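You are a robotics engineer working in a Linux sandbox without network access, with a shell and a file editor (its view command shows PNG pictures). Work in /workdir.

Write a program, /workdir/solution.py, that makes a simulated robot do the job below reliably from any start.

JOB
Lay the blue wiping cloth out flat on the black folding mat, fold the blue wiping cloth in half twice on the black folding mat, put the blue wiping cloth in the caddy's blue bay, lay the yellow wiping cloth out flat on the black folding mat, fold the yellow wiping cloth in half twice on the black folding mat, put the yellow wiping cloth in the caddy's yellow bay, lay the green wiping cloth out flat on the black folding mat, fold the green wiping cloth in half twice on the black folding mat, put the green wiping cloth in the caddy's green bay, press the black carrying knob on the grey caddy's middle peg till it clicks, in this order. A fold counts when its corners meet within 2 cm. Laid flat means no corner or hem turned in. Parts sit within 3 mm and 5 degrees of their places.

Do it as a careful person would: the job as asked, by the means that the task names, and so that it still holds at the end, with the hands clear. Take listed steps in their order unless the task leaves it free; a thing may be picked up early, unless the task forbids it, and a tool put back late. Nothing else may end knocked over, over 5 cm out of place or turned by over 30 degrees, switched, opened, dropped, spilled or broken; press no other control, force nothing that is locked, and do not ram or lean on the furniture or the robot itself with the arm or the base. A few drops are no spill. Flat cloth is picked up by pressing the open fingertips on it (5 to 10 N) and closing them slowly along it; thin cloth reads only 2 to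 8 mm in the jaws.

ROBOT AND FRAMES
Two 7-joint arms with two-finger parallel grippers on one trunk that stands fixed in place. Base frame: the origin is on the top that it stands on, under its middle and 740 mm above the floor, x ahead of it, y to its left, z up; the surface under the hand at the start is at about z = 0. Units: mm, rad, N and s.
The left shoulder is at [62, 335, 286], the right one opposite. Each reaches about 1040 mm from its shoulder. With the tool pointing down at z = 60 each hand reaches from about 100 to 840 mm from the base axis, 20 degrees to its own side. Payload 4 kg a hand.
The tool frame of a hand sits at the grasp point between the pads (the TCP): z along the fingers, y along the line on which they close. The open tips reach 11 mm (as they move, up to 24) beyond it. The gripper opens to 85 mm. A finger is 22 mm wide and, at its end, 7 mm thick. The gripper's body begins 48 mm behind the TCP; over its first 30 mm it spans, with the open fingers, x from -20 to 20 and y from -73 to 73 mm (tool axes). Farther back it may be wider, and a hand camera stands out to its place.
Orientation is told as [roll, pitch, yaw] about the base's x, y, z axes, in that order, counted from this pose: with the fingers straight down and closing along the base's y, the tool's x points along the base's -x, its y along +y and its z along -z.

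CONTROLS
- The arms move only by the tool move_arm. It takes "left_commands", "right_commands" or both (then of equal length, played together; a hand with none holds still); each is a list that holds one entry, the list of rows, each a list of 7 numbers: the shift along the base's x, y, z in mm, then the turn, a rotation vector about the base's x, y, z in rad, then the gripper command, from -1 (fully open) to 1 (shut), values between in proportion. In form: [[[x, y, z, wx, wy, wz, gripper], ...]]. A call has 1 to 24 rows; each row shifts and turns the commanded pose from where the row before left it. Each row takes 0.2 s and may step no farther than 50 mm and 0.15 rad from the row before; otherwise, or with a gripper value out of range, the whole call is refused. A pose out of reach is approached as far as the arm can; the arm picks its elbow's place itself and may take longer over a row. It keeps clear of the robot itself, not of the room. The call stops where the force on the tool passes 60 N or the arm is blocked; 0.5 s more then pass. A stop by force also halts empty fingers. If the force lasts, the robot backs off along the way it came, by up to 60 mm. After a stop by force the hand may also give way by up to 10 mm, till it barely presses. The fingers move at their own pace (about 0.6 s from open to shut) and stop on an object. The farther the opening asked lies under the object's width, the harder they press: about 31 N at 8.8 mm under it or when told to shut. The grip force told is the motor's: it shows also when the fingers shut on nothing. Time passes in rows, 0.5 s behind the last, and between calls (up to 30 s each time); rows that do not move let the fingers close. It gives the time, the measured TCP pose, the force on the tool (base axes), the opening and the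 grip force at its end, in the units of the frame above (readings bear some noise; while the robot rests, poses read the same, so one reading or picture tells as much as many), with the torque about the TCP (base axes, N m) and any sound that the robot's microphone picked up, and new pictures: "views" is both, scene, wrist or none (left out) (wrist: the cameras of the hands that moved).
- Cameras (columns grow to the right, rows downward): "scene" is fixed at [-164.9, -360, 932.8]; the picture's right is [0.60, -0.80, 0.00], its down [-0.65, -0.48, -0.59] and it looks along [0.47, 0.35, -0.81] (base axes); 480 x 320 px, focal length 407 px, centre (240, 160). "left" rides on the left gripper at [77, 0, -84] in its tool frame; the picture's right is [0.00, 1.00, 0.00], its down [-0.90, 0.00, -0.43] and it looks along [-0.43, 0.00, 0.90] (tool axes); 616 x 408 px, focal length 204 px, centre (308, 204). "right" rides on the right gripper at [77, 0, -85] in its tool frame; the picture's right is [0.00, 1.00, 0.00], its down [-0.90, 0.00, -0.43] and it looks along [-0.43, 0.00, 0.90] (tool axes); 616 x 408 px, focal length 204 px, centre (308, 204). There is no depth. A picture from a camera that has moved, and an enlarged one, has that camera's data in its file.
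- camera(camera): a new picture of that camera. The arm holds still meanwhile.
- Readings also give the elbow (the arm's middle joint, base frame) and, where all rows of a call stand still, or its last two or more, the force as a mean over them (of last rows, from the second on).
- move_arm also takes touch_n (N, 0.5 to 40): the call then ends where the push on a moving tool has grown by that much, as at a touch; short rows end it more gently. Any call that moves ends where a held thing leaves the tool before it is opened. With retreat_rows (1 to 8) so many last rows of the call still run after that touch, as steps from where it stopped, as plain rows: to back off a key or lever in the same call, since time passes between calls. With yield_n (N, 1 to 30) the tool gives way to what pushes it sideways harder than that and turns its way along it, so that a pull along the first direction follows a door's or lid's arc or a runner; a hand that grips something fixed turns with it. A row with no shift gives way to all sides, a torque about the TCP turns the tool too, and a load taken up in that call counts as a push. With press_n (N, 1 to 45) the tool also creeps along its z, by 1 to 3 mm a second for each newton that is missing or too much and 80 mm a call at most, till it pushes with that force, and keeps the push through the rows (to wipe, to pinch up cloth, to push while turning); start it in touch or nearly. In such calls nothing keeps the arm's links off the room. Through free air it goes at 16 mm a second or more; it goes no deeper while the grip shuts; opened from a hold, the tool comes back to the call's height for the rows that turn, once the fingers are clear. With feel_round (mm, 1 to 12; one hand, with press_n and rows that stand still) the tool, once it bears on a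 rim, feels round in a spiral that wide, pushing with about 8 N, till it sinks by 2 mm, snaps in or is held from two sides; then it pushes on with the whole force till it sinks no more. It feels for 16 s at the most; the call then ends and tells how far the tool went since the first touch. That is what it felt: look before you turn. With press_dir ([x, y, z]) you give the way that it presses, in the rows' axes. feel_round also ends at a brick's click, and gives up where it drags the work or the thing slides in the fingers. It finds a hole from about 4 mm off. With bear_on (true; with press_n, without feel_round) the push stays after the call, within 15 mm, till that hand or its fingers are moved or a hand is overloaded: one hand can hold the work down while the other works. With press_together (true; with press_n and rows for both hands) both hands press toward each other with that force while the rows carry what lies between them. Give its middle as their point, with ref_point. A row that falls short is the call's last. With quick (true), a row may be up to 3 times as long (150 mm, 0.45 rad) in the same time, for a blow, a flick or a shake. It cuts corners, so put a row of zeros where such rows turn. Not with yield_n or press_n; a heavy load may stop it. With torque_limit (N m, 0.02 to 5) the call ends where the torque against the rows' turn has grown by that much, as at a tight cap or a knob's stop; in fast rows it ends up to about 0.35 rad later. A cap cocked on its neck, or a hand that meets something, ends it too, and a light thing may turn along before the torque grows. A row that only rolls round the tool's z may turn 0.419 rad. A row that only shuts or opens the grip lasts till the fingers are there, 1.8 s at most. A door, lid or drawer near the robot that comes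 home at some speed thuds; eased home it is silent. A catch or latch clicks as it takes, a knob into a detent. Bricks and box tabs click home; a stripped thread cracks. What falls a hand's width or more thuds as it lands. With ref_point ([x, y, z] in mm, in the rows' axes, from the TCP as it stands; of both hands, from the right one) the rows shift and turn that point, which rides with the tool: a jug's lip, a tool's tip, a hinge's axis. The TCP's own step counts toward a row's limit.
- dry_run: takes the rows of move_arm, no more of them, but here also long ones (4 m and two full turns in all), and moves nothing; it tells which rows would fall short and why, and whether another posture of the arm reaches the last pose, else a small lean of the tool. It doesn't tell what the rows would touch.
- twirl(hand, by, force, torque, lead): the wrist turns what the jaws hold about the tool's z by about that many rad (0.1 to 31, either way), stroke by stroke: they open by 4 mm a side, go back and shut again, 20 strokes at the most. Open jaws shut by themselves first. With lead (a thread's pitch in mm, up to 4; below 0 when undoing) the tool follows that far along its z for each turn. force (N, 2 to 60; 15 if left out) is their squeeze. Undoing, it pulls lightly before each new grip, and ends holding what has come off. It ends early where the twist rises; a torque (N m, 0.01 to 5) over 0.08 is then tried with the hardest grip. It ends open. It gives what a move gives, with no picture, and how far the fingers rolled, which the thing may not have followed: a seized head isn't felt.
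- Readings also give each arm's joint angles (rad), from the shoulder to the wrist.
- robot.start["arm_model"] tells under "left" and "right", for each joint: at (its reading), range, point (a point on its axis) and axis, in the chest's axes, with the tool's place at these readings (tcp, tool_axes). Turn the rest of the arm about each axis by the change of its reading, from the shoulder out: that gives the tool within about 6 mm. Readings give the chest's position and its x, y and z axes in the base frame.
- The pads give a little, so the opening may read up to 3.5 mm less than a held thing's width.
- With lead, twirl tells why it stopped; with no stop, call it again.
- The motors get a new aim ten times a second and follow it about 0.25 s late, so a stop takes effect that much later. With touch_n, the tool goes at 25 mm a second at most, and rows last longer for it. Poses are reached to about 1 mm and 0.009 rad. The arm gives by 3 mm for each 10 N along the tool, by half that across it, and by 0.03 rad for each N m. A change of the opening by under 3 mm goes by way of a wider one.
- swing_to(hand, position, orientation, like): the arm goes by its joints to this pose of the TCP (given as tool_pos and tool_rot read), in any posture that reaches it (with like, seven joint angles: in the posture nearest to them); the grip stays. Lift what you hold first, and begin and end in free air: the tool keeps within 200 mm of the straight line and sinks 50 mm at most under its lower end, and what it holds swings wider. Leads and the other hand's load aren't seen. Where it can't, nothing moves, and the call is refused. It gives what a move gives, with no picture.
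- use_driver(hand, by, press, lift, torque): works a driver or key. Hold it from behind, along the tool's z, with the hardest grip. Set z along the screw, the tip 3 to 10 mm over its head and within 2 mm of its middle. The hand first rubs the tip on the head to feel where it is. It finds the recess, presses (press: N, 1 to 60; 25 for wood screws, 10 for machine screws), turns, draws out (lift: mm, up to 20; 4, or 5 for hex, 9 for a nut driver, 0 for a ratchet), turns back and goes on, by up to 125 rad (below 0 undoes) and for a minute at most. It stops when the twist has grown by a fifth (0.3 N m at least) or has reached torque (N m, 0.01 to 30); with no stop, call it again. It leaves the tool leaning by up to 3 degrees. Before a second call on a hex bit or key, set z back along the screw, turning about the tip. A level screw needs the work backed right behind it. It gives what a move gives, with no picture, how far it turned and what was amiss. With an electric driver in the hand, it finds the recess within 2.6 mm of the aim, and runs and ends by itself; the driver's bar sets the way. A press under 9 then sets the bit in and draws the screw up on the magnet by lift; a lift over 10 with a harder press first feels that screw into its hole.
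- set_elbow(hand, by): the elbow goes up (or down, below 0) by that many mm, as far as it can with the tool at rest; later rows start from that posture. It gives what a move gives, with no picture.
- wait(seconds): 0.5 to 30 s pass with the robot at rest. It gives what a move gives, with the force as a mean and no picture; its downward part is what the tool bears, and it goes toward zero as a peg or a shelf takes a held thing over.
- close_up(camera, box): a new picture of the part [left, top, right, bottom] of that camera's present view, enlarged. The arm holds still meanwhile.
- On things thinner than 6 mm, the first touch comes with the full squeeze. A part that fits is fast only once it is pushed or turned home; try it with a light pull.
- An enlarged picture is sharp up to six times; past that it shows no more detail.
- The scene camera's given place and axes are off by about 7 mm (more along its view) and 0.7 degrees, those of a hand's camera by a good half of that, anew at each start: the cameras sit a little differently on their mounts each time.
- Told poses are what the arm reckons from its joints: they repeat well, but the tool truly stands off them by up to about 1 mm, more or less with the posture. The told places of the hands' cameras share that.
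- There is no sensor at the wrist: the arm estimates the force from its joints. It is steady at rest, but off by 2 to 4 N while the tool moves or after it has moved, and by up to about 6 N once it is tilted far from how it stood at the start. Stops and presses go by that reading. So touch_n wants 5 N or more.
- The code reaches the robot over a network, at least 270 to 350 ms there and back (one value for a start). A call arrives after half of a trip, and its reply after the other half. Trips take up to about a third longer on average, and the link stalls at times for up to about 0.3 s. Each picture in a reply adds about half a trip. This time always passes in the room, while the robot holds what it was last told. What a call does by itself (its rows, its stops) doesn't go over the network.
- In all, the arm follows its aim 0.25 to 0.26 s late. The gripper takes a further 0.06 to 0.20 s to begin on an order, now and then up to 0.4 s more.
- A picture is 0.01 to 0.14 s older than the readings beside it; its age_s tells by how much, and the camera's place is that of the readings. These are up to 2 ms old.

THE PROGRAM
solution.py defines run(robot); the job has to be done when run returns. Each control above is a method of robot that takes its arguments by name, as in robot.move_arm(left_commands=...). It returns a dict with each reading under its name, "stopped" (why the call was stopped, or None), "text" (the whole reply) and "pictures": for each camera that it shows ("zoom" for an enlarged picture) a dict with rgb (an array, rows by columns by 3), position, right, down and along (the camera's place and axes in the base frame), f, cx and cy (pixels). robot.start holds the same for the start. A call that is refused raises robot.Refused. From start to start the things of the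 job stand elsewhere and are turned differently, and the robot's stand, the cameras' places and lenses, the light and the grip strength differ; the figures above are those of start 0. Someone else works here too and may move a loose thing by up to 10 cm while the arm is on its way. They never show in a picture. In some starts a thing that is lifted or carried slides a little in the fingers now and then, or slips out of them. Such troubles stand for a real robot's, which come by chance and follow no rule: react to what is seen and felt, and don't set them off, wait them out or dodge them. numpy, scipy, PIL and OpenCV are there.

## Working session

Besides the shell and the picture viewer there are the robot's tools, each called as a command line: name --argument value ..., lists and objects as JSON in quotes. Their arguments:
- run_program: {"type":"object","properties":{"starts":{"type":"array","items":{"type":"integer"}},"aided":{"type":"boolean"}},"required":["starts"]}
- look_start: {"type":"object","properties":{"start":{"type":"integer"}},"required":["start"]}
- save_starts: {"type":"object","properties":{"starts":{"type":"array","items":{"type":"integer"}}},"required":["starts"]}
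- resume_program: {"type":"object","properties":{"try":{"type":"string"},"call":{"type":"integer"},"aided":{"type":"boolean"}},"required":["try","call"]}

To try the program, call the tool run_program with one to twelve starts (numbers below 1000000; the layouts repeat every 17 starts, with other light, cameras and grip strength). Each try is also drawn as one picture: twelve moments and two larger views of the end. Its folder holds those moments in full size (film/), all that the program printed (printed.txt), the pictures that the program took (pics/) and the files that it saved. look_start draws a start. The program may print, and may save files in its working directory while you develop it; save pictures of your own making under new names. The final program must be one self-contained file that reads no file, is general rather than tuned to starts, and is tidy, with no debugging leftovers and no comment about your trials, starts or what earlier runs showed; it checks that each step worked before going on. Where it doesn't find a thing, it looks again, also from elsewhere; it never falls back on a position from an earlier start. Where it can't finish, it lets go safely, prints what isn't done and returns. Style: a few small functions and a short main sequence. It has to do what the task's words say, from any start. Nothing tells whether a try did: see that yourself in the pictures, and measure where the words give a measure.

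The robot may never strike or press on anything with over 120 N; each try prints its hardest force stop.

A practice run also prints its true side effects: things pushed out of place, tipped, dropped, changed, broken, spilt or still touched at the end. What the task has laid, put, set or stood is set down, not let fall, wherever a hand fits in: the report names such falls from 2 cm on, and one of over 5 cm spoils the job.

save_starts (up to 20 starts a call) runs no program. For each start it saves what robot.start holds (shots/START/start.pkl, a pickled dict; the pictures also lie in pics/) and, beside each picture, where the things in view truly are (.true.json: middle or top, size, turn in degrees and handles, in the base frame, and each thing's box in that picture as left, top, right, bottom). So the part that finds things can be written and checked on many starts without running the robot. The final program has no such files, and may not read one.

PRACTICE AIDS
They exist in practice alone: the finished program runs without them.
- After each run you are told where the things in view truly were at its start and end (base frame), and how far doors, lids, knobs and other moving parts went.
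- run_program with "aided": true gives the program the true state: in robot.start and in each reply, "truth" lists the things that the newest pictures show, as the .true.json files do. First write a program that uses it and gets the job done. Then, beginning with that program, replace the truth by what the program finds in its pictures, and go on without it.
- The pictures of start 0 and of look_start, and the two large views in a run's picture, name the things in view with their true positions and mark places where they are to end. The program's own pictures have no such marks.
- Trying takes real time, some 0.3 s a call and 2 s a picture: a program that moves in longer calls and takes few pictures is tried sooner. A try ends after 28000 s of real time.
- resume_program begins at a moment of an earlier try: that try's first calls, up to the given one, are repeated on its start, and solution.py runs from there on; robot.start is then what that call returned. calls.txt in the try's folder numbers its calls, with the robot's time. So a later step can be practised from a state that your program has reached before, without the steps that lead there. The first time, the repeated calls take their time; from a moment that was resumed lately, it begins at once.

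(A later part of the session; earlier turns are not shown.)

```bash
cd /workdir; ls; wc -l src/*.py
```

```text
__pycache__
dev
pics
runs
shots
solution.py
src
start0
v
  178 src/a_hands.py
  172 src/b_see.py
  111 src/c_look.py
  233 src/d_cloth.py
  103 src/e_fold.py
  797 total
```

```bash
cd /workdir; cat src/a_hands.py src/c_look.py
```

```text
"""Lays out, folds and stows three wiping cloths, then presses the carrying knob onto the caddy."""
import itertools

import cv2
import numpy as np
from scipy.ndimage import gaussian_filter1d
from scipy.spatial.transform import Rotation

HANDS = ("left", "right")
SIGN = {"left": 1, "right": -1}
SHOULDER = {hand: np.array([62.0, 335.0 * SIGN[hand], 286.0]) for hand in HANDS}
TIP = 24.0  # from the grasp point to the shut fingertips
WRIST = 334.0  # from the fingertips to the wrist joint
NEAREST = 256.0  # how near the wrist can come to its shoulder
LEFTMOST = 305.0  # a wrist farther left than this brings the elbow to the room's wall
CAMERA = np.array([-77.0, 0.0, 109.0])  # a hand's camera from its fingertips, at yaw 0
CAMERA_AXES = np.array([[0, 1, 0], [0.903, 0, 0.43], [0.43, 0, -0.903]])
SIDE = 245.0  # of a cloth
WALL = 38.0  # height of the caddy's walls
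HUES = {"blue": (195, 240), "yellow": (40, 70), "green": (105, 165)}
X, Y = np.eye(2)
QUARTER = np.pi / 2


class Failed(Exception):
    """A step could not be done."""


def length(vector):
    return np.linalg.norm(vector, axis=-1)


def unit(vector):
    return vector / max(length(vector), 1e-9)


def cross(a, b):
    return a[..., 0] * b[..., 1] - a[..., 1] * b[..., 0]


def across(vector):
    return np.array([-vector[1], vector[0]])


def bearing(vector):
    return np.arctan2(vector[1], vector[0])


def heading(angle):
    return np.array([np.cos(angle), np.sin(angle)])


# ---------------------------------------------------------------- moving
# A pose is [x, y, z of the fingertips, yaw, lean along x, lean along y, gap between the fingers].

def attitude(pose):
    return Rotation.from_rotvec([pose[5], -pose[4], 0]) * Rotation.from_euler("z", pose[3])


def behind(pose, distance):
    """The point on the tool's axis that far behind the fingertips."""
    return pose[:3] + attitude(pose).apply([0, 0, distance])


def within_reach(hand, pose):
    """The pose, leaning as far as it must to keep the wrist from the wall and the shoulder."""
    pose = pose.copy()
    while behind(pose, WRIST)[1] > LEFTMOST:
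        pose[5] += 0.005
    while length(behind(pose, WRIST) - SHOULDER[hand]) < NEAREST:
        pose[4:6] += 0.005 * unit(SHOULDER[hand][:2] - pose[:2])
    return pose


def wrist_turn(hand, place, yaw):
    """How far the wrist is from the start of its one full turn."""
    return SIGN[hand] * (yaw - bearing(place - SHOULDER[hand][:2])) % (2 * np.pi)


def wrist_yaw(hand, place, yaw):
    """The same yaw, counted within the wrist's one full turn."""
    return bearing(place - SHOULDER[hand][:2]) + SIGN[hand] * wrist_turn(hand, place, yaw)


class Hands:
    """Moves the hands through poses and takes pictures with their cameras."""

    def __init__(self, robot):
        self.robot, self.reading = robot, robot.start
        self.aim = {hand: np.array([0, 0, 0, 0, 0, 0, 85.0]) for hand in HANDS}
        self.aim = {hand: self.measured(hand) for hand in HANDS}
        self.camera_error = {hand: np.zeros(3) for hand in HANDS}

    def measured(self, hand):
        turn = Rotation.from_euler("xyz", self.reading[hand + "_tool_rot"])
        axis = turn.apply([0, 0, -1])
        lean = unit(axis[:2]) * np.arccos(min(1.0, -axis[2]))
        yaw = (Rotation.from_rotvec([-lean[1], lean[0], 0]) * turn).as_rotvec()[2]
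        yaw += 2 * np.pi * np.round((self.aim[hand][3] - yaw) / (2 * np.pi))
        return np.r_[self.reading[hand + "_tool_pos"] + TIP * axis, yaw, lean, self.aim[hand][6]]

    def place(self, hand):
        return self.aim[hand][:2].copy()

    def opening(self, hand):
        return self.reading[hand + "_opening"]

    def holding(self, which):
        return all(self.opening(hand) > 0.35 and self.reading[hand + "_finger_force"] > 0.45 for hand in which)

    def to(self, hand, place=None, z=None, yaw=None, lean=None, gap=None):
        """The hand's pose with some of its parts replaced."""
        pose = self.aim[hand].copy()
        for part, value in ((slice(0, 2), place), (2, z), (3, yaw), (slice(4, 6), lean), (6, gap)):
            if value is not None:
                pose[part] = value
        return pose

    def move(self, paths, step=45.0, least=1, **options):
        """Takes each hand through its list of poses, in rows of at most step mm."""
        fast = step > 50
        tracks = {hand: [self.measured(hand)] for hand in paths}
        for goals in zip(*paths.values()):
            legs = np.array([goal - tracks[hand][-1] for hand, goal in zip(paths, goals)])
            turn = (abs(legs[:, 3]) + length(legs[:, 4:6])).max() / (0.3 if fast else 0.11)
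            count = int(np.ceil(max(least, turn, length(legs[:, :3]).max() / step)))
            for hand, goal in zip(paths, goals):
                tracks[hand] += list(np.linspace(tracks[hand][-1], goal, count + 1)[1:])
        rows = {}
        for hand, track in tracks.items():
            track = track[:1] + [within_reach(hand, pose) for pose in track[1:]]
            rows[hand + "_commands"] = [
                np.r_[behind(b, TIP) - behind(a, TIP), (attitude(b) * attitude(a).inv()).as_rotvec(),
                      np.clip(1 - b[6] / 42.5, -1, 1)].tolist() for a, b in zip(track, track[1:])]
        for first in range(0, len(track) - 1, 24):
            part = {name: [every[first:first + 24]] for name, every in rows.items()}
            self.reading = self.robot.move_arm(**part, **options, **({"quick": True} if fast else {}))
            if self.reading["stopped"]:
                break
        arrived = True
        for hand in paths:
            self.aim[hand] = paths[hand][-1].copy()
            reached = self.measured(hand)[:3]
            if "press_n" in options or self.reading["stopped"] or length(reached - self.aim[hand][:3]) > 12:
                self.aim[hand][:3], arrived = reached, False
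        return arrived

    def swing(self, hand, place, z, yaw):
        """Goes there by the joints, with the elbow up."""
        like = [-SIGN[hand] * bearing(place - SHOULDER[hand][:2]), 0.4, 0, 1.6, 0, 1.2,
                np.pi - wrist_turn(hand, place, yaw)]
        goal = self.to(hand, place, z, wrist_yaw(hand, place, yaw), lean=0)
        pose = within_reach(hand, goal)
        self.reading = self.robot.swing_to(hand=hand, position=behind(pose, TIP).tolist(),
                                           orientation=attitude(pose).as_euler("xyz").tolist(),
                                           like=[float(angle) for angle in like])
        self.aim[hand] = goal

    def travel(self, hand, place, z, yaw, gap=None):
        """Takes an empty hand there, by its joints if it has far to turn or its elbow has sunk."""
        yaw, joints = wrist_yaw(hand, place, yaw), self.reading[hand + "_joint angles"]
        roll = abs(np.pi - wrist_turn(hand, place, yaw) - joints[6])
        if max(abs(yaw - self.aim[hand][3]), roll - 0.8) > 1.2 or abs(joints[4]) > 0.45 or abs(joints[2]) > 1.2:
            self.swing(hand, place, max(z, 150), yaw)
        goal = self.to(hand, place, z, yaw, 0, gap)
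        if not np.allclose(goal, self.aim[hand]):
            self.move({hand: [goal]}, step=80)

    def picture(self, hand, point, radius):
        """An enlarged picture of what lies within radius of a point."""
        pose = self.measured(hand)
        square = point + radius * np.array([[1, 1, 0], [1, -1, 0], [-1, 1, 0], [-1, -1, 0]])
        rays = (attitude(pose).inv().apply(square - pose[:3]) - CAMERA) @ CAMERA_AXES.T
        pixels = np.clip((308, 204) + 204 * rays[:, :2] / np.maximum(rays[:, 2:], 1), 0, (616, 408))
        box = [int(edge) for edge in np.r_[pixels.min(0), pixels.max(0)]]
        picture = dict(self.robot.close_up(camera=hand, box=box)["pictures"]["zoom"])
        picture["position"] = picture["position"] - attitude(pose).apply(self.camera_error[hand])
        return picture


# ---------------------------------------------------------------- looking about

def look(hands, hand, centre, radius, level=0.0, height=306.0, turned=None, aside=0.0):
    """A picture from nearly straight above a place."""
    yaw = SIGN[hand] * (QUARTER * turned if turned else np.clip(SIGN[hand] * hands.aim[hand][3], 0.9, 4.75))
    hands.travel(hand, centre + heading(yaw) * (77 - 0.3 * radius) + aside * X, height, yaw)
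    return hands.picture(hand, np.r_[centre, level], radius)


def search(what, places, find):
    """Looks at one place after the other till the thing is found."""
    for place in places:
        found = find(np.array(place, float))
        if found is not None:
            return found
    raise Failed(f"{what} was not found")


def around(centre, reach):
    return [centre + reach * way for way in (0, X, -X, -Y, 0.3 * Y)]


def park(hands, hand):
    """Takes an empty hand up and to its own side of the work."""
    place, shoulder = np.array([420.0, 200.0 if hand == "left" else -400.0]), SHOULDER[hand][:2]
    if hands.aim[hand][2] < 100:
        hands.move({hand: [hands.to(hand, z=110)]})
    if SIGN[hand] * (place - hands.place(hand))[1] > 1:
        yaw = hands.aim[hand][3] + bearing(place - shoulder) - bearing(hands.place(hand) - shoulder)
        hands.travel(hand, place, 200, yaw)


def calibrate(hands, hand, centre, radius, level, height, find):
    """Sees one thing from three poses, which tells how the camera sits on the hand."""
    terms, places = [], []
    for turned, aside in ((3, 0), (1, 0.35 * height), (1, -0.35 * height)):
        picture = look(hands, hand, centre, radius, level, height, turned, aside)
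        found, eye = find(picture), picture["position"]
        if found is None:
            return None
        slope = (found - eye[:2]) / (eye[2] - level)
        terms.append(np.c_[np.eye(2), np.c_[np.eye(2), slope] @ attitude(hands.measured(hand)).as_matrix()])
        places.append(found)
    solution = np.linalg.lstsq(np.vstack(terms), np.concatenate(places), rcond=None)[0]
    dbg('CALIB', hand, np.round(solution, 1).tolist().__str__())  #D
    if length(solution[2:]) > 30:
        return None
    hands.camera_error[hand] += solution[2:]
    return solution[:2]


class Bench:
    """Where the mat and the caddy stand."""

    def __init__(self, hands):
        self.hands = hands
        hands.swing("left", np.array([420.0, 220.0]), 280, QUARTER)
        hands.swing("right", np.array([400.0, -200.0]), 306, -QUARTER)
        tag('mat')  #D
        rough = search("the mat", around(np.array([340.0, -100.0]), 90), self.see_mat)
        middle = search("the mat's middle", around(rough.centre, 20), lambda place: calibrate(
            hands, "right", place, 220, 2, 306, lambda picture: getattr(find_mat(picture, place), "centre", None)))
        self.mat = search("the mat", around(middle, 20), self.see_mat)
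        self.work = self.mat.centre + np.clip([360, -85] - self.mat.centre, -12, [25, 10])
        dbg('MAT', self.mat.centre, self.mat.size)  #D
        park(hands, "right")
        tag('caddy')  #D
        self.caddy = search("the caddy", around(np.array([360.0, 220.0]), 80), self.see_caddy)
        search("the peg", around(self.caddy, 10), lambda place: calibrate(
            hands, "left", place, 40, WALL, 130, lambda picture: find_peg(picture, place, 40)))

    def see_mat(self, place):
        return find_mat(look(self.hands, "right", place, 240, turned=1), place)

    def see_caddy(self, place):
        """The caddy's middle, which lies between the two bays that are farthest apart."""
        plan = Plan(look(self.hands, "left", place, 240, turned=1), place)
        labels = [find_label(plan, colour) for colour in HUES]
        if None in labels:
            return None
        pairs = itertools.combinations([label.centre for label in labels], 2)
        middle = np.mean(max(pairs, key=lambda pair: length(pair[0] - pair[1])), axis=0)
        self.bays = {colour: label.axes @ (label.centre - middle) for colour, label in zip(HUES, labels)}
        return middle

    def see_bay(self, colour):
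        """A bay's label, and the knob if it is in view."""
        def find(place):
            picture = look(self.hands, "left", place, 220, turned=1)
            label = find_label(Plan(picture, place), colour)
            return label and (label, find_knob(picture, place, 220))

        park(self.hands, "right")
        label, knob = search(f"the {colour} bay", around(self.caddy - 20 * Y, 70), find)
        self.caddy = label.centre - self.bays[colour] @ label.axes
        return label, knob

    def see_cloth(self, colour, place=None, radius=200):
        """The cloth, wherever it lies outside the caddy."""
        def find(place, radius=240, again=True):
            plan = Plan(look(self.hands, "right", place, radius), place, radius + 20)
            outside = abs(plan.points - self.caddy).max(2) > 160
            rings = plan.outlines(plan.coloured(colour) & outside, 1500)
            cloth = Cloth(plan, rings[0]) if rings else None
            return find(cloth.centre, again=False) if cloth and again and not cloth.whole else cloth

        park(self.hands, "left")
        elsewhere = around(self.mat.centre - 280 * Y, 100) + around(self.mat.centre, 100)
        return find(self.work if place is None else place, radius) or search(f"the {colour} cloth", elsewhere, find)
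```

```bash
cd /workdir; cat src/d_cloth.py src/e_fold.py
```

```text
# ---------------------------------------------------------------- handling cloth

def hover(hands, spots, gap):
    """Brings each hand over its spot (place, yaw); the left turns first and then comes in from its side."""
    for hand in HANDS:
        if hand not in spots or (hand == "left" and len(spots) == 2):
            park(hands, hand)
    for hand in sorted(spots, reverse=True):
        place, yaw = spots[hand]
        if hand == "left" and len(spots) == 2:
            hands.travel(hand, np.array([place[0], max(place[1], spots["right"][0][1] + 260)]), 150, yaw, gap)
            hands.move({hand: [hands.to(hand, place, 90)]}, step=70)
        else:
            hands.travel(hand, place, 90, yaw, gap)


def pinch(hands, which, sweep=np.zeros(2), force=7, z=4):
    """Presses the open fingertips on the cloth under them and closes them along it."""
    hands.move({hand: [hands.to(hand, z=z + 20), hands.to(hand, z=z)] for hand in which}, step=35, least=2)
    rows = round(hands.aim[which[0]][6] / 7)
    parts = np.clip(np.arange(-1, rows + 4) / rows, 0, 1)
    hands.move({hand: [hands.to(hand, hands.place(hand) + part * sweep + row % 2 * 1.5 * heading(hands.aim[hand][3]),
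                                gap=(1 - part) * hands.aim[hand][6])
                       for row, part in enumerate(parts)] for hand in which}, press_n=force)
    dbg('PINCHED', [hands.opening(h) for h in which], [hands.reading[h + '_finger_force'] for h in which])  #D
    if not hands.holding(which):
        raise Failed("the fingers did not get the cloth")


def carry(hands, paths, step):
    if not hands.move(paths, step=step) or not hands.holding(paths):
        dbg('LOST', [hands.opening(h) for h in paths], [hands.reading[h + '_finger_force'] for h in paths])  #D
        raise Failed("a hand lost its hold or was stopped on the way")


def drape(hands, ends, way, drop, drag=0.0, lean=0.0, end_z=10.0):
    """Lowers what hangs by drop from the fingertips while drawing it along, to end at these places."""
    course = [(drop + 43 + drag, drop + 18, 0), (drop - 7 + drag, drop - 6, 0.2),
              (0.4 * drop + 8 + 0.7 * drag, 0.7 * drop - 4, 0.55), (0.1 * drop + 8 + 0.2 * drag, 0.35 * drop, 0.9),
              (0, end_z, 1)]
    paths = {hand: [hands.to(hand, end - way * back, z, lean=hands.aim[hand][4:6] - way * lean * part)
                    for back, z, part in course] for hand, end in ends.items()}
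    carry(hands, {hand: path[:1] for hand, path in paths.items()}, 22)
    carry(hands, {hand: path[1:] for hand, path in paths.items()}, 20)


def let_go(hands, which, gap=44, sweep=np.zeros(2), topple=np.zeros(2)):
    """Opens the fingers and draws them back along themselves, then up."""
    paths = {}
    for hand in which:
        opened = hands.to(hand, hands.place(hand) + sweep, hands.aim[hand][2] + 2, gap=gap)
        back = behind(opened, 30)
        paths[hand] = [opened] + [hands.to(hand, back[:2] + topple, z, gap=gap) for z in (back[2], max(110, back[2]))]
    hands.move(paths, least=3)


def set_down(hands):
    """After a step went wrong: lowers whatever is still held and lets go of it."""
    busy = [hand for hand in HANDS if hands.aim[hand][6] < 1]
    high = [hand for hand in busy if hands.aim[hand][2] > 25]
    if any(hands.holding([hand]) for hand in high):
        hands.move({hand: [hands.to(hand, z=min(70, hands.aim[hand][2]))] for hand in high}, step=30)
        hands.move({hand: [hands.to(hand, z=20)] for hand in high}, step=5, touch_n=8)
    if busy:
        let_go(hands, busy)


# ---------------------------------------------------------------- laying out flat

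def clearance(poses):
    """The room between two upright hands, each given as (x, y, yaw)."""
    discs = np.array([[0, 0, 55], [0, 52, 18], [0, -52, 18], [-82, 0, 22]])
    a, b = (pose[:2] + discs[:, :2] @ [heading(pose[2]), across(heading(pose[2]))] for pose in poses)
    return (length(a[:, None] - b) - discs[:, 2:] - discs[:, 2]).min()


def plan_lift(bench, grips, way):
    """For an edge in each hand: the cost and the courses that bring the hands side by side, ready to draw that way."""
    spots = {hand: grip[0] for hand, grip in grips.items()}
    chord, middle = spots["left"] - spots["right"], (spots["left"] + spots["right"]) / 2
    turn = np.arctan2(chord[0], chord[1])
    if abs(turn) > 1.85 or any(length(spots[hand] - SHOULDER[hand][:2]) > 700 for hand in HANDS):
        return None
    parts = np.linspace(0, 1, 5)
    middles = np.linspace(middle, bench.work - 60 * way, 5)
    halves = heading(bearing(chord) + parts * turn).T * length(chord) / 2
    options = {hand: [] for hand in HANDS}
    for hand, skew, flip in itertools.product(HANDS, (0, 0.3, -0.3, 0.6, -0.6), (0, np.pi)):
        edge, places = bearing(grips[hand][1]), middles + SIGN[hand] * halves
        untwist = (bearing(across(way)) - edge - turn + np.pi) % (2 * np.pi) - np.pi
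        yaws = wrist_yaw(hand, spots[hand], edge + skew + flip) + parts * (turn + np.clip(untwist, -1, 1))
        visited = np.r_[places, [[170, places[-1, 1]], [580, places[-1, 1]]]] - SHOULDER[hand][:2]
        wrist = SIGN[hand] * (np.r_[yaws, yaws[-1], yaws[-1]] - bearing(visited.T))
        lean = within_reach(hand, np.r_[spots[hand], 0, 0, 0, 0, 0])[4:6]
        tilt = abs(cross(heading(yaws[0]), lean))
        if abs(wrist - np.pi).max() < np.pi - 0.3 and tilt < 0.12 and length(lean) < 0.4:
            options[hand].append((abs(skew) + 6 * tilt + 0.05 * abs(wrist[0] - 2.2), np.c_[places, yaws]))
    pairs = sorted(itertools.product(*options.values()), key=lambda pair: pair[0][0] + pair[1][0])
    for (cost_left, left), (cost_right, right) in pairs:
        if min(map(clearance, zip(left, right))) > 14:
            return cost_left + cost_right + 0.3 * abs(turn), way, {"left": left, "right": right}
    return None


def likely_hems(cloth):
    """Stretches of the outline, as (promise, first point, last point), that may be one hem of the cloth."""
    count = len(cloth.ring)
    for first, last in itertools.permutations(cloth.corners, 2):
        distance, arc = length(first.point - last.point), (last.index - first.index) % count
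        fits = 0.03 if distance > SIDE + 12 else 0.2 + 1.8 * min(1, distance / arc) ** 14 * np.clip(distance / 80 - 1.9, 0, 1)
        if 140 < arc < 0.55 * count:
            yield (first.trust + 0.05) * (last.trust + 0.05) * fits, first.index + 21, first.index + arc - 21
    for corner, arc in itertools.product(cloth.corners, (150, -150, 175, -175, 200, -200)):
        straight = length(cloth.ring[(corner.index + arc) % count] - corner.point) / abs(arc)
        promise = (corner.trust + 0.05) * 0.35 * min(straight, 1) ** 6 * np.sqrt(abs(arc) / 200)
        yield promise, *sorted((corner.index + 21 * np.sign(arc), corner.index + arc))


def choose_lift(bench, cloth, chance):
    """The most promising lift that the hands can do, as (way, courses, length between the hands if it shows)."""
    best, least = None, 0.04 if cloth.spread < 0.42 else 0.002
    for promise, first, last in sorted(likely_hems(cloth), reverse=True):
        grips = cloth.grip(first), cloth.grip(last)
        if promise < least or min(abs(place - bench.caddy).max() for place, _ in grips) < 205:
            continue
        for order, way in ((grips, -X), (grips[::-1], X)):
            lift = plan_lift(bench, dict(zip(HANDS, order)), way)
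            worth = lift and promise * np.exp(-0.4 * lift[0]) * chance.uniform(0.7, 1)
            if lift and worth > least:
                span = length(grips[0][0] - grips[1][0])
                best, least = (way, lift[2], span if span > max(190, 0.95 * (last - first)) else None), worth
                note = promise, lift[0], grips[0][0], grips[1][0], span, last - first  #D
    if best: dbg('PAIR', *note)  #D
    return best


def lift_and_lay(hands, bench, way, courses, span):
    """Lifts the cloth by two points of an edge, pulls it taut and draws it out over the mat."""
    hover(hands, {hand: (course[0, :2], course[0, 2]) for hand, course in courses.items()}, 44)
    pinch(hands, HANDS)
    carry(hands, {hand: [hands.to(hand, pose[:2], z, pose[2]) for pose, z in zip(course, (110, 200, 250, 275, 285))]
                  for hand, course in courses.items()}, 35)
    if span is None:
        hands.move({hand: [hands.to(hand, bench.work - 60 * way + SIGN[hand] * 135 * Y)] for hand in HANDS},
                   step=4, touch_n=5)
        span = length(hands.place("left") - hands.place("right")) - 6
    dbg('SPAN', span, way); tr('up')  #D
    if span > 260 and hands.holding(["right"]):
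        let_go(hands, ["left"])
        park(hands, "left")
        return trail(hands, bench)
    end = bench.work + 100 * way
    drag = 40 if way[0] < 0 else np.clip(end[0] - 247 - 170, -15, 40)
    drape(hands, {hand: end + SIGN[hand] * span / 2 * Y for hand in HANDS}, way, 204, drag, end_z=V['endz'])
    let_go(hands, HANDS, sweep=V['sweep'] * way)


def trail(hands, bench):
    """Lets the cloth hang from the right hand and draws it out slantwise over the mat."""
    way = unit(Y - X)
    end, place = bench.work + 135 * way, hands.place("right")
    turn = np.clip(wrist_turn("right", place, hands.aim["right"][3]), 1.2, 5)
    carry(hands, {"right": [hands.to("right", z=max(200, hands.aim["right"][2])),
                            hands.to("right", end - 310 * way, 350, 0.5 - turn)]}, 35)
    drape(hands, {"right": end}, way, 290, -20, end_z=8)
    let_go(hands, ["right"])


def draw_onto_mat(hands, bench, cloth, chance):
    """Takes the cloth by one corner and lays it on the mat."""
    def promise(choice):
        place, way = cloth.grip(choice[1])
        lean = within_reach("right", np.r_[place, 0, 0, 0, 0, 0])[4:6]
        awkward = 6 * abs(cross(way, lean)) + length(lean) + 3 * (abs(place - bench.caddy).max() < 205)
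        return choice[0] - awkward + chance.uniform(0, 0.3)

    choices = [(corner.trust, corner.index + side) for corner in cloth.corners for side in (21, -21)]
    place, way = cloth.grip(max(choices + [(0.1, index) for index in range(0, len(cloth.ring), 30)], key=promise)[1])
    yaw = min(bearing(way), bearing(-way), key=lambda yaw: abs(wrist_turn("right", place, yaw) - 2.8))
    hover(hands, {"right": (place, yaw)}, 44)
    pinch(hands, ["right"], z=3)
    trail(hands, bench)


def smooth(hands, corners, goals):
    """Strokes two opposite corners outward to their places with the shut fingertips."""
    order = np.argsort(-corners[:, 1])
    inward = V['tip'] * unit(corners[1] - corners[0]) * np.array([[1], [-1]])
    starts, ends = dict(zip(HANDS, (corners + inward)[order])), dict(zip(HANDS, (goals + 0.8 * inward)[order]))
    hover(hands, {hand: (starts[hand], SIGN[hand] * QUARTER) for hand in HANDS}, 0)
    hands.move({hand: [hands.to(hand, z=25), hands.to(hand, z=5)] for hand in HANDS}, step=35, least=2)
    hands.move({hand: [hands.to(hand), hands.to(hand, ends[hand])] for hand in HANDS}, step=8, least=3, press_n=5)
    hands.move({hand: [hands.to(hand, z=110)] for hand in HANDS})


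def lay_flat(hands, bench, colour, chance):
    """Works on the cloth till it lies flat and square on the mat, and returns its corners."""
    goals = bench.work + SIDE / 2 * np.array([[1, 1], [-1, 1], [-1, -1], [1, -1]]) @ bench.mat.axes
    strokes = 0
    for _ in range(V['rounds']):
        tag(colour + '_see', colour)  #D
        cloth = bench.see_cloth(colour)
        four = cloth.square()
        tr('see'); vary_lay(); tag('')  #D
        try:
            if four:
                corners = min((np.roll([corner.point for corner in four], k, 0) for k in range(4)),
                              key=lambda points: length(points - goals).sum())
                sides, misses = length(corners - np.roll(corners, 1, 0)), length(corners - goals)
                diagonals, sharp = length(corners[:2] - corners[2:]), sum(corner.sharp for corner in four)
                dbg('SQUARE', sharp, sides, diagonals, misses, cloth.spread, cloth.creases[:, 2].max())  #D
                if (sharp == 4 and sides.min() > SIDE - 9 and diagonals.min() > 1.414 * SIDE - 10
                        and cloth.spread > 0.955 and bench.mat.holds(cloth.ring, -4).all() and abs(cloth.box.angle) < 0.15):
                    return corners
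            if four and sharp >= 2 and strokes < (4 if sharp == 4 else 2):
                first = 1 - first if strokes else np.argmax(misses[:2] + misses[2:] - diagonals)
                strokes += 1
                dbg('ACT smooth', V['tip'])  #D
                smooth(hands, corners[first::2], goals[first::2])
                continue
            strokes = 0
            lift = bench.mat.holds(cloth.centre, 10) and choose_lift(bench, cloth, chance)
            dbg('ACT', 'lift' if lift else 'draw', V['endz'], V['sweep'])  #D
            if lift:
                lift_and_lay(hands, bench, *lift)
            else:
                draw_onto_mat(hands, bench, cloth, chance)
        except (Failed, hands.robot.Refused) as trouble:
            dbg('FAILED', trouble)  #D
            set_down(hands)
    raise Failed(f"the {colour} cloth would not lie flat")


# ---------------------------------------------------------------- folding and stowing

def see_folded(bench, colour, size):
    """The folded cloth's rectangle, if it has the size that an even fold gives."""
    tag(colour + '_fold')  #D
    box = bench.see_cloth(colour, radius=160).box
    dbg('FOLDED', box.size, box.filled, box.angle, box.centre); tr('folded'); tag('')  #D
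    if abs(box.size - size).max() > 25 or box.filled < 0.8:
        raise Failed(f"the fold of the {colour} cloth is uneven")
    return box


def fold_once(hands, bench, corners):
    """Lifts the cloth by both ends of its middle line, so that its halves hang together, and lays it down."""
    near, far = corners[1:3].mean(0), corners[[0, 3]].mean(0)
    along = unit(far - near)
    hover(hands, {"left": (near + 22 * along, bearing(along)), "right": (far - 22 * along, bearing(-along))}, 44)
    pinch(hands, HANDS)
    carry(hands, {hand: [hands.to(hand, z=126)] for hand in HANDS}, 15)
    tr('up1')  #D
    drape(hands, {hand: hands.place(hand) + 45 * across(along) for hand in HANDS}, across(along), 102, 10)
    let_go(hands, HANDS)


def fold_again(hands, bench, strip):
    """Lifts the strip across its middle in the same way."""
    along, side = strip.axes
    which = ["right"]
    if V['two']:
        dbg('ACT fold2 K', V['off2'])  #D
        hover(hands, {"right": (strip.centre - (strip.size[0] / 2 - 22) * along + V['off2'] * side, strip.angle - QUARTER)}, 44)
        pinch(hands, which)
        middle = bench.work + V['off2'] * side
        carry(hands, {"right": [hands.to("right", middle + x * along, z) for x, z in ((-90, 100), (-50, 200), (-70, 245), (-90, 245))]}, 22)
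        tr('up2')  #D
        carry(hands, {"right": [hands.to("right", middle + x * along, z) for x, z in ((-75, 222), (-30, 195), (25, 155), (80, 92))]}, 15)
        tr('mid2')  #D
        carry(hands, {"right": [hands.to("right", middle + x * along, z) for x, z in ((50, 80), (15, 65), (-12, 38), (-24, 10))]}, 12)
        tr('down2')  #D
        return let_go(hands, which, 40, -16 * along)
    dbg('ACT fold2 M', V['gap2'], V['force2'], V['off2'])  #D
    hover(hands, {"right": (strip.centre + V['off2'] * side, strip.angle - QUARTER)}, V['gap2'])
    pinch(hands, which, force=V['force2'], z=(-2 if V['gap2'] > 70 else 4) - 0.25 * V['force2'])
    drop = 123 - V['gap2'] / 2
    carry(hands, {hand: [hands.to(hand, z=drop + 28)] for hand in which}, 15)
    tr('up2')  #D
    drape(hands, {hand: hands.place(hand) + 15 * along for hand in which}, along, drop + 4, 25, 0.5, 13)
    let_go(hands, which, 26, topple=25 * along)


def stow(hands, bench, pack, label):
    """Takes the folded cloth by its last fold and lays it in the bay."""
    along, way, bite = pack.axes[0], label.axes[0], V['bite']
    gap, drop = bite + 14, pack.size[0] - bite
    hover(hands, {"left": (pack.centre + (pack.size[0] / 2 - bite + gap / 2) * along + V['off3'] * pack.axes[1],
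                           pack.angle + QUARTER)}, gap)
    pinch(hands, ["left"], sweep=(4 - gap / 2) * along, force=V['force3'], z=8)
    dbg('ACT stow', bite, V['force3'], V['off3'], V['drag3'], hands.opening('left'))  #D
    end = label.centre + (70 - bite) * way
    carry(hands, {"left": [hands.to("left", z=50), hands.to("left", hands.place("left") - 20 * along, drop + 70)]}, 18)
    tr('up3')  #D
    carry(hands, {"left": [hands.to("left", end - (drop + V['drag3']) * way, yaw=label.angle + QUARTER)]}, 28)
    carry(hands, {"left": [hands.to("left", end - back * (drop + V['drag3']) * way, 12 + up * drop) for back, up in
                           ((1, 1.1), (0.85, 0.92), (0.5, 0.7), (0.2, 0.4), (0, 0))]}, 12)
    tr('down3')  #D
    let_go(hands, ["left"], 32, 10 * way)
    hands.move({"left": [hands.to("left", z=200)]})


def check_stowed(hands, colour, label):
    tag(colour + '_bay')  #D
    plan = Plan(look(hands, "left", label.centre, 120, height=220), label.centre, 130, z=10)
    rings = plan.outlines(plan.coloured(colour), 5000)
    tr('bay'); tag('')  #D
    if rings: dbg('STOWED', Box(rings[0]).size, Box(rings[0]).centre - label.centre)  #D


def put_away(hands, bench, colour, chance):
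    for _ in range(V['tries']):
        try:
            corners = lay_flat(hands, bench, colour, chance)
            vary_fold()  #D
            fold_once(hands, bench, corners)
            fold_again(hands, bench, see_folded(bench, colour, (SIDE, SIDE / 2)))
            pack = see_folded(bench, colour, (SIDE / 2, SIDE / 2))
            if _spread() > 24: raise Failed('truly uneven')  #D
            label, knob = bench.see_bay(colour)
            stow(hands, bench, pack, label)
            return check_stowed(hands, colour, label)
        except (Failed, hands.robot.Refused) as trouble:
            dbg('FAILED', trouble)  #D
            set_down(hands)
    raise Failed(f"the {colour} cloth is not folded and in its bay")


def run(robot):
    hands = Hands(robot)
    bench = Bench(hands)
    chance = np.random.default_rng(0)
    for colour in V['colours']:
        put_away(hands, bench, colour, chance)
```

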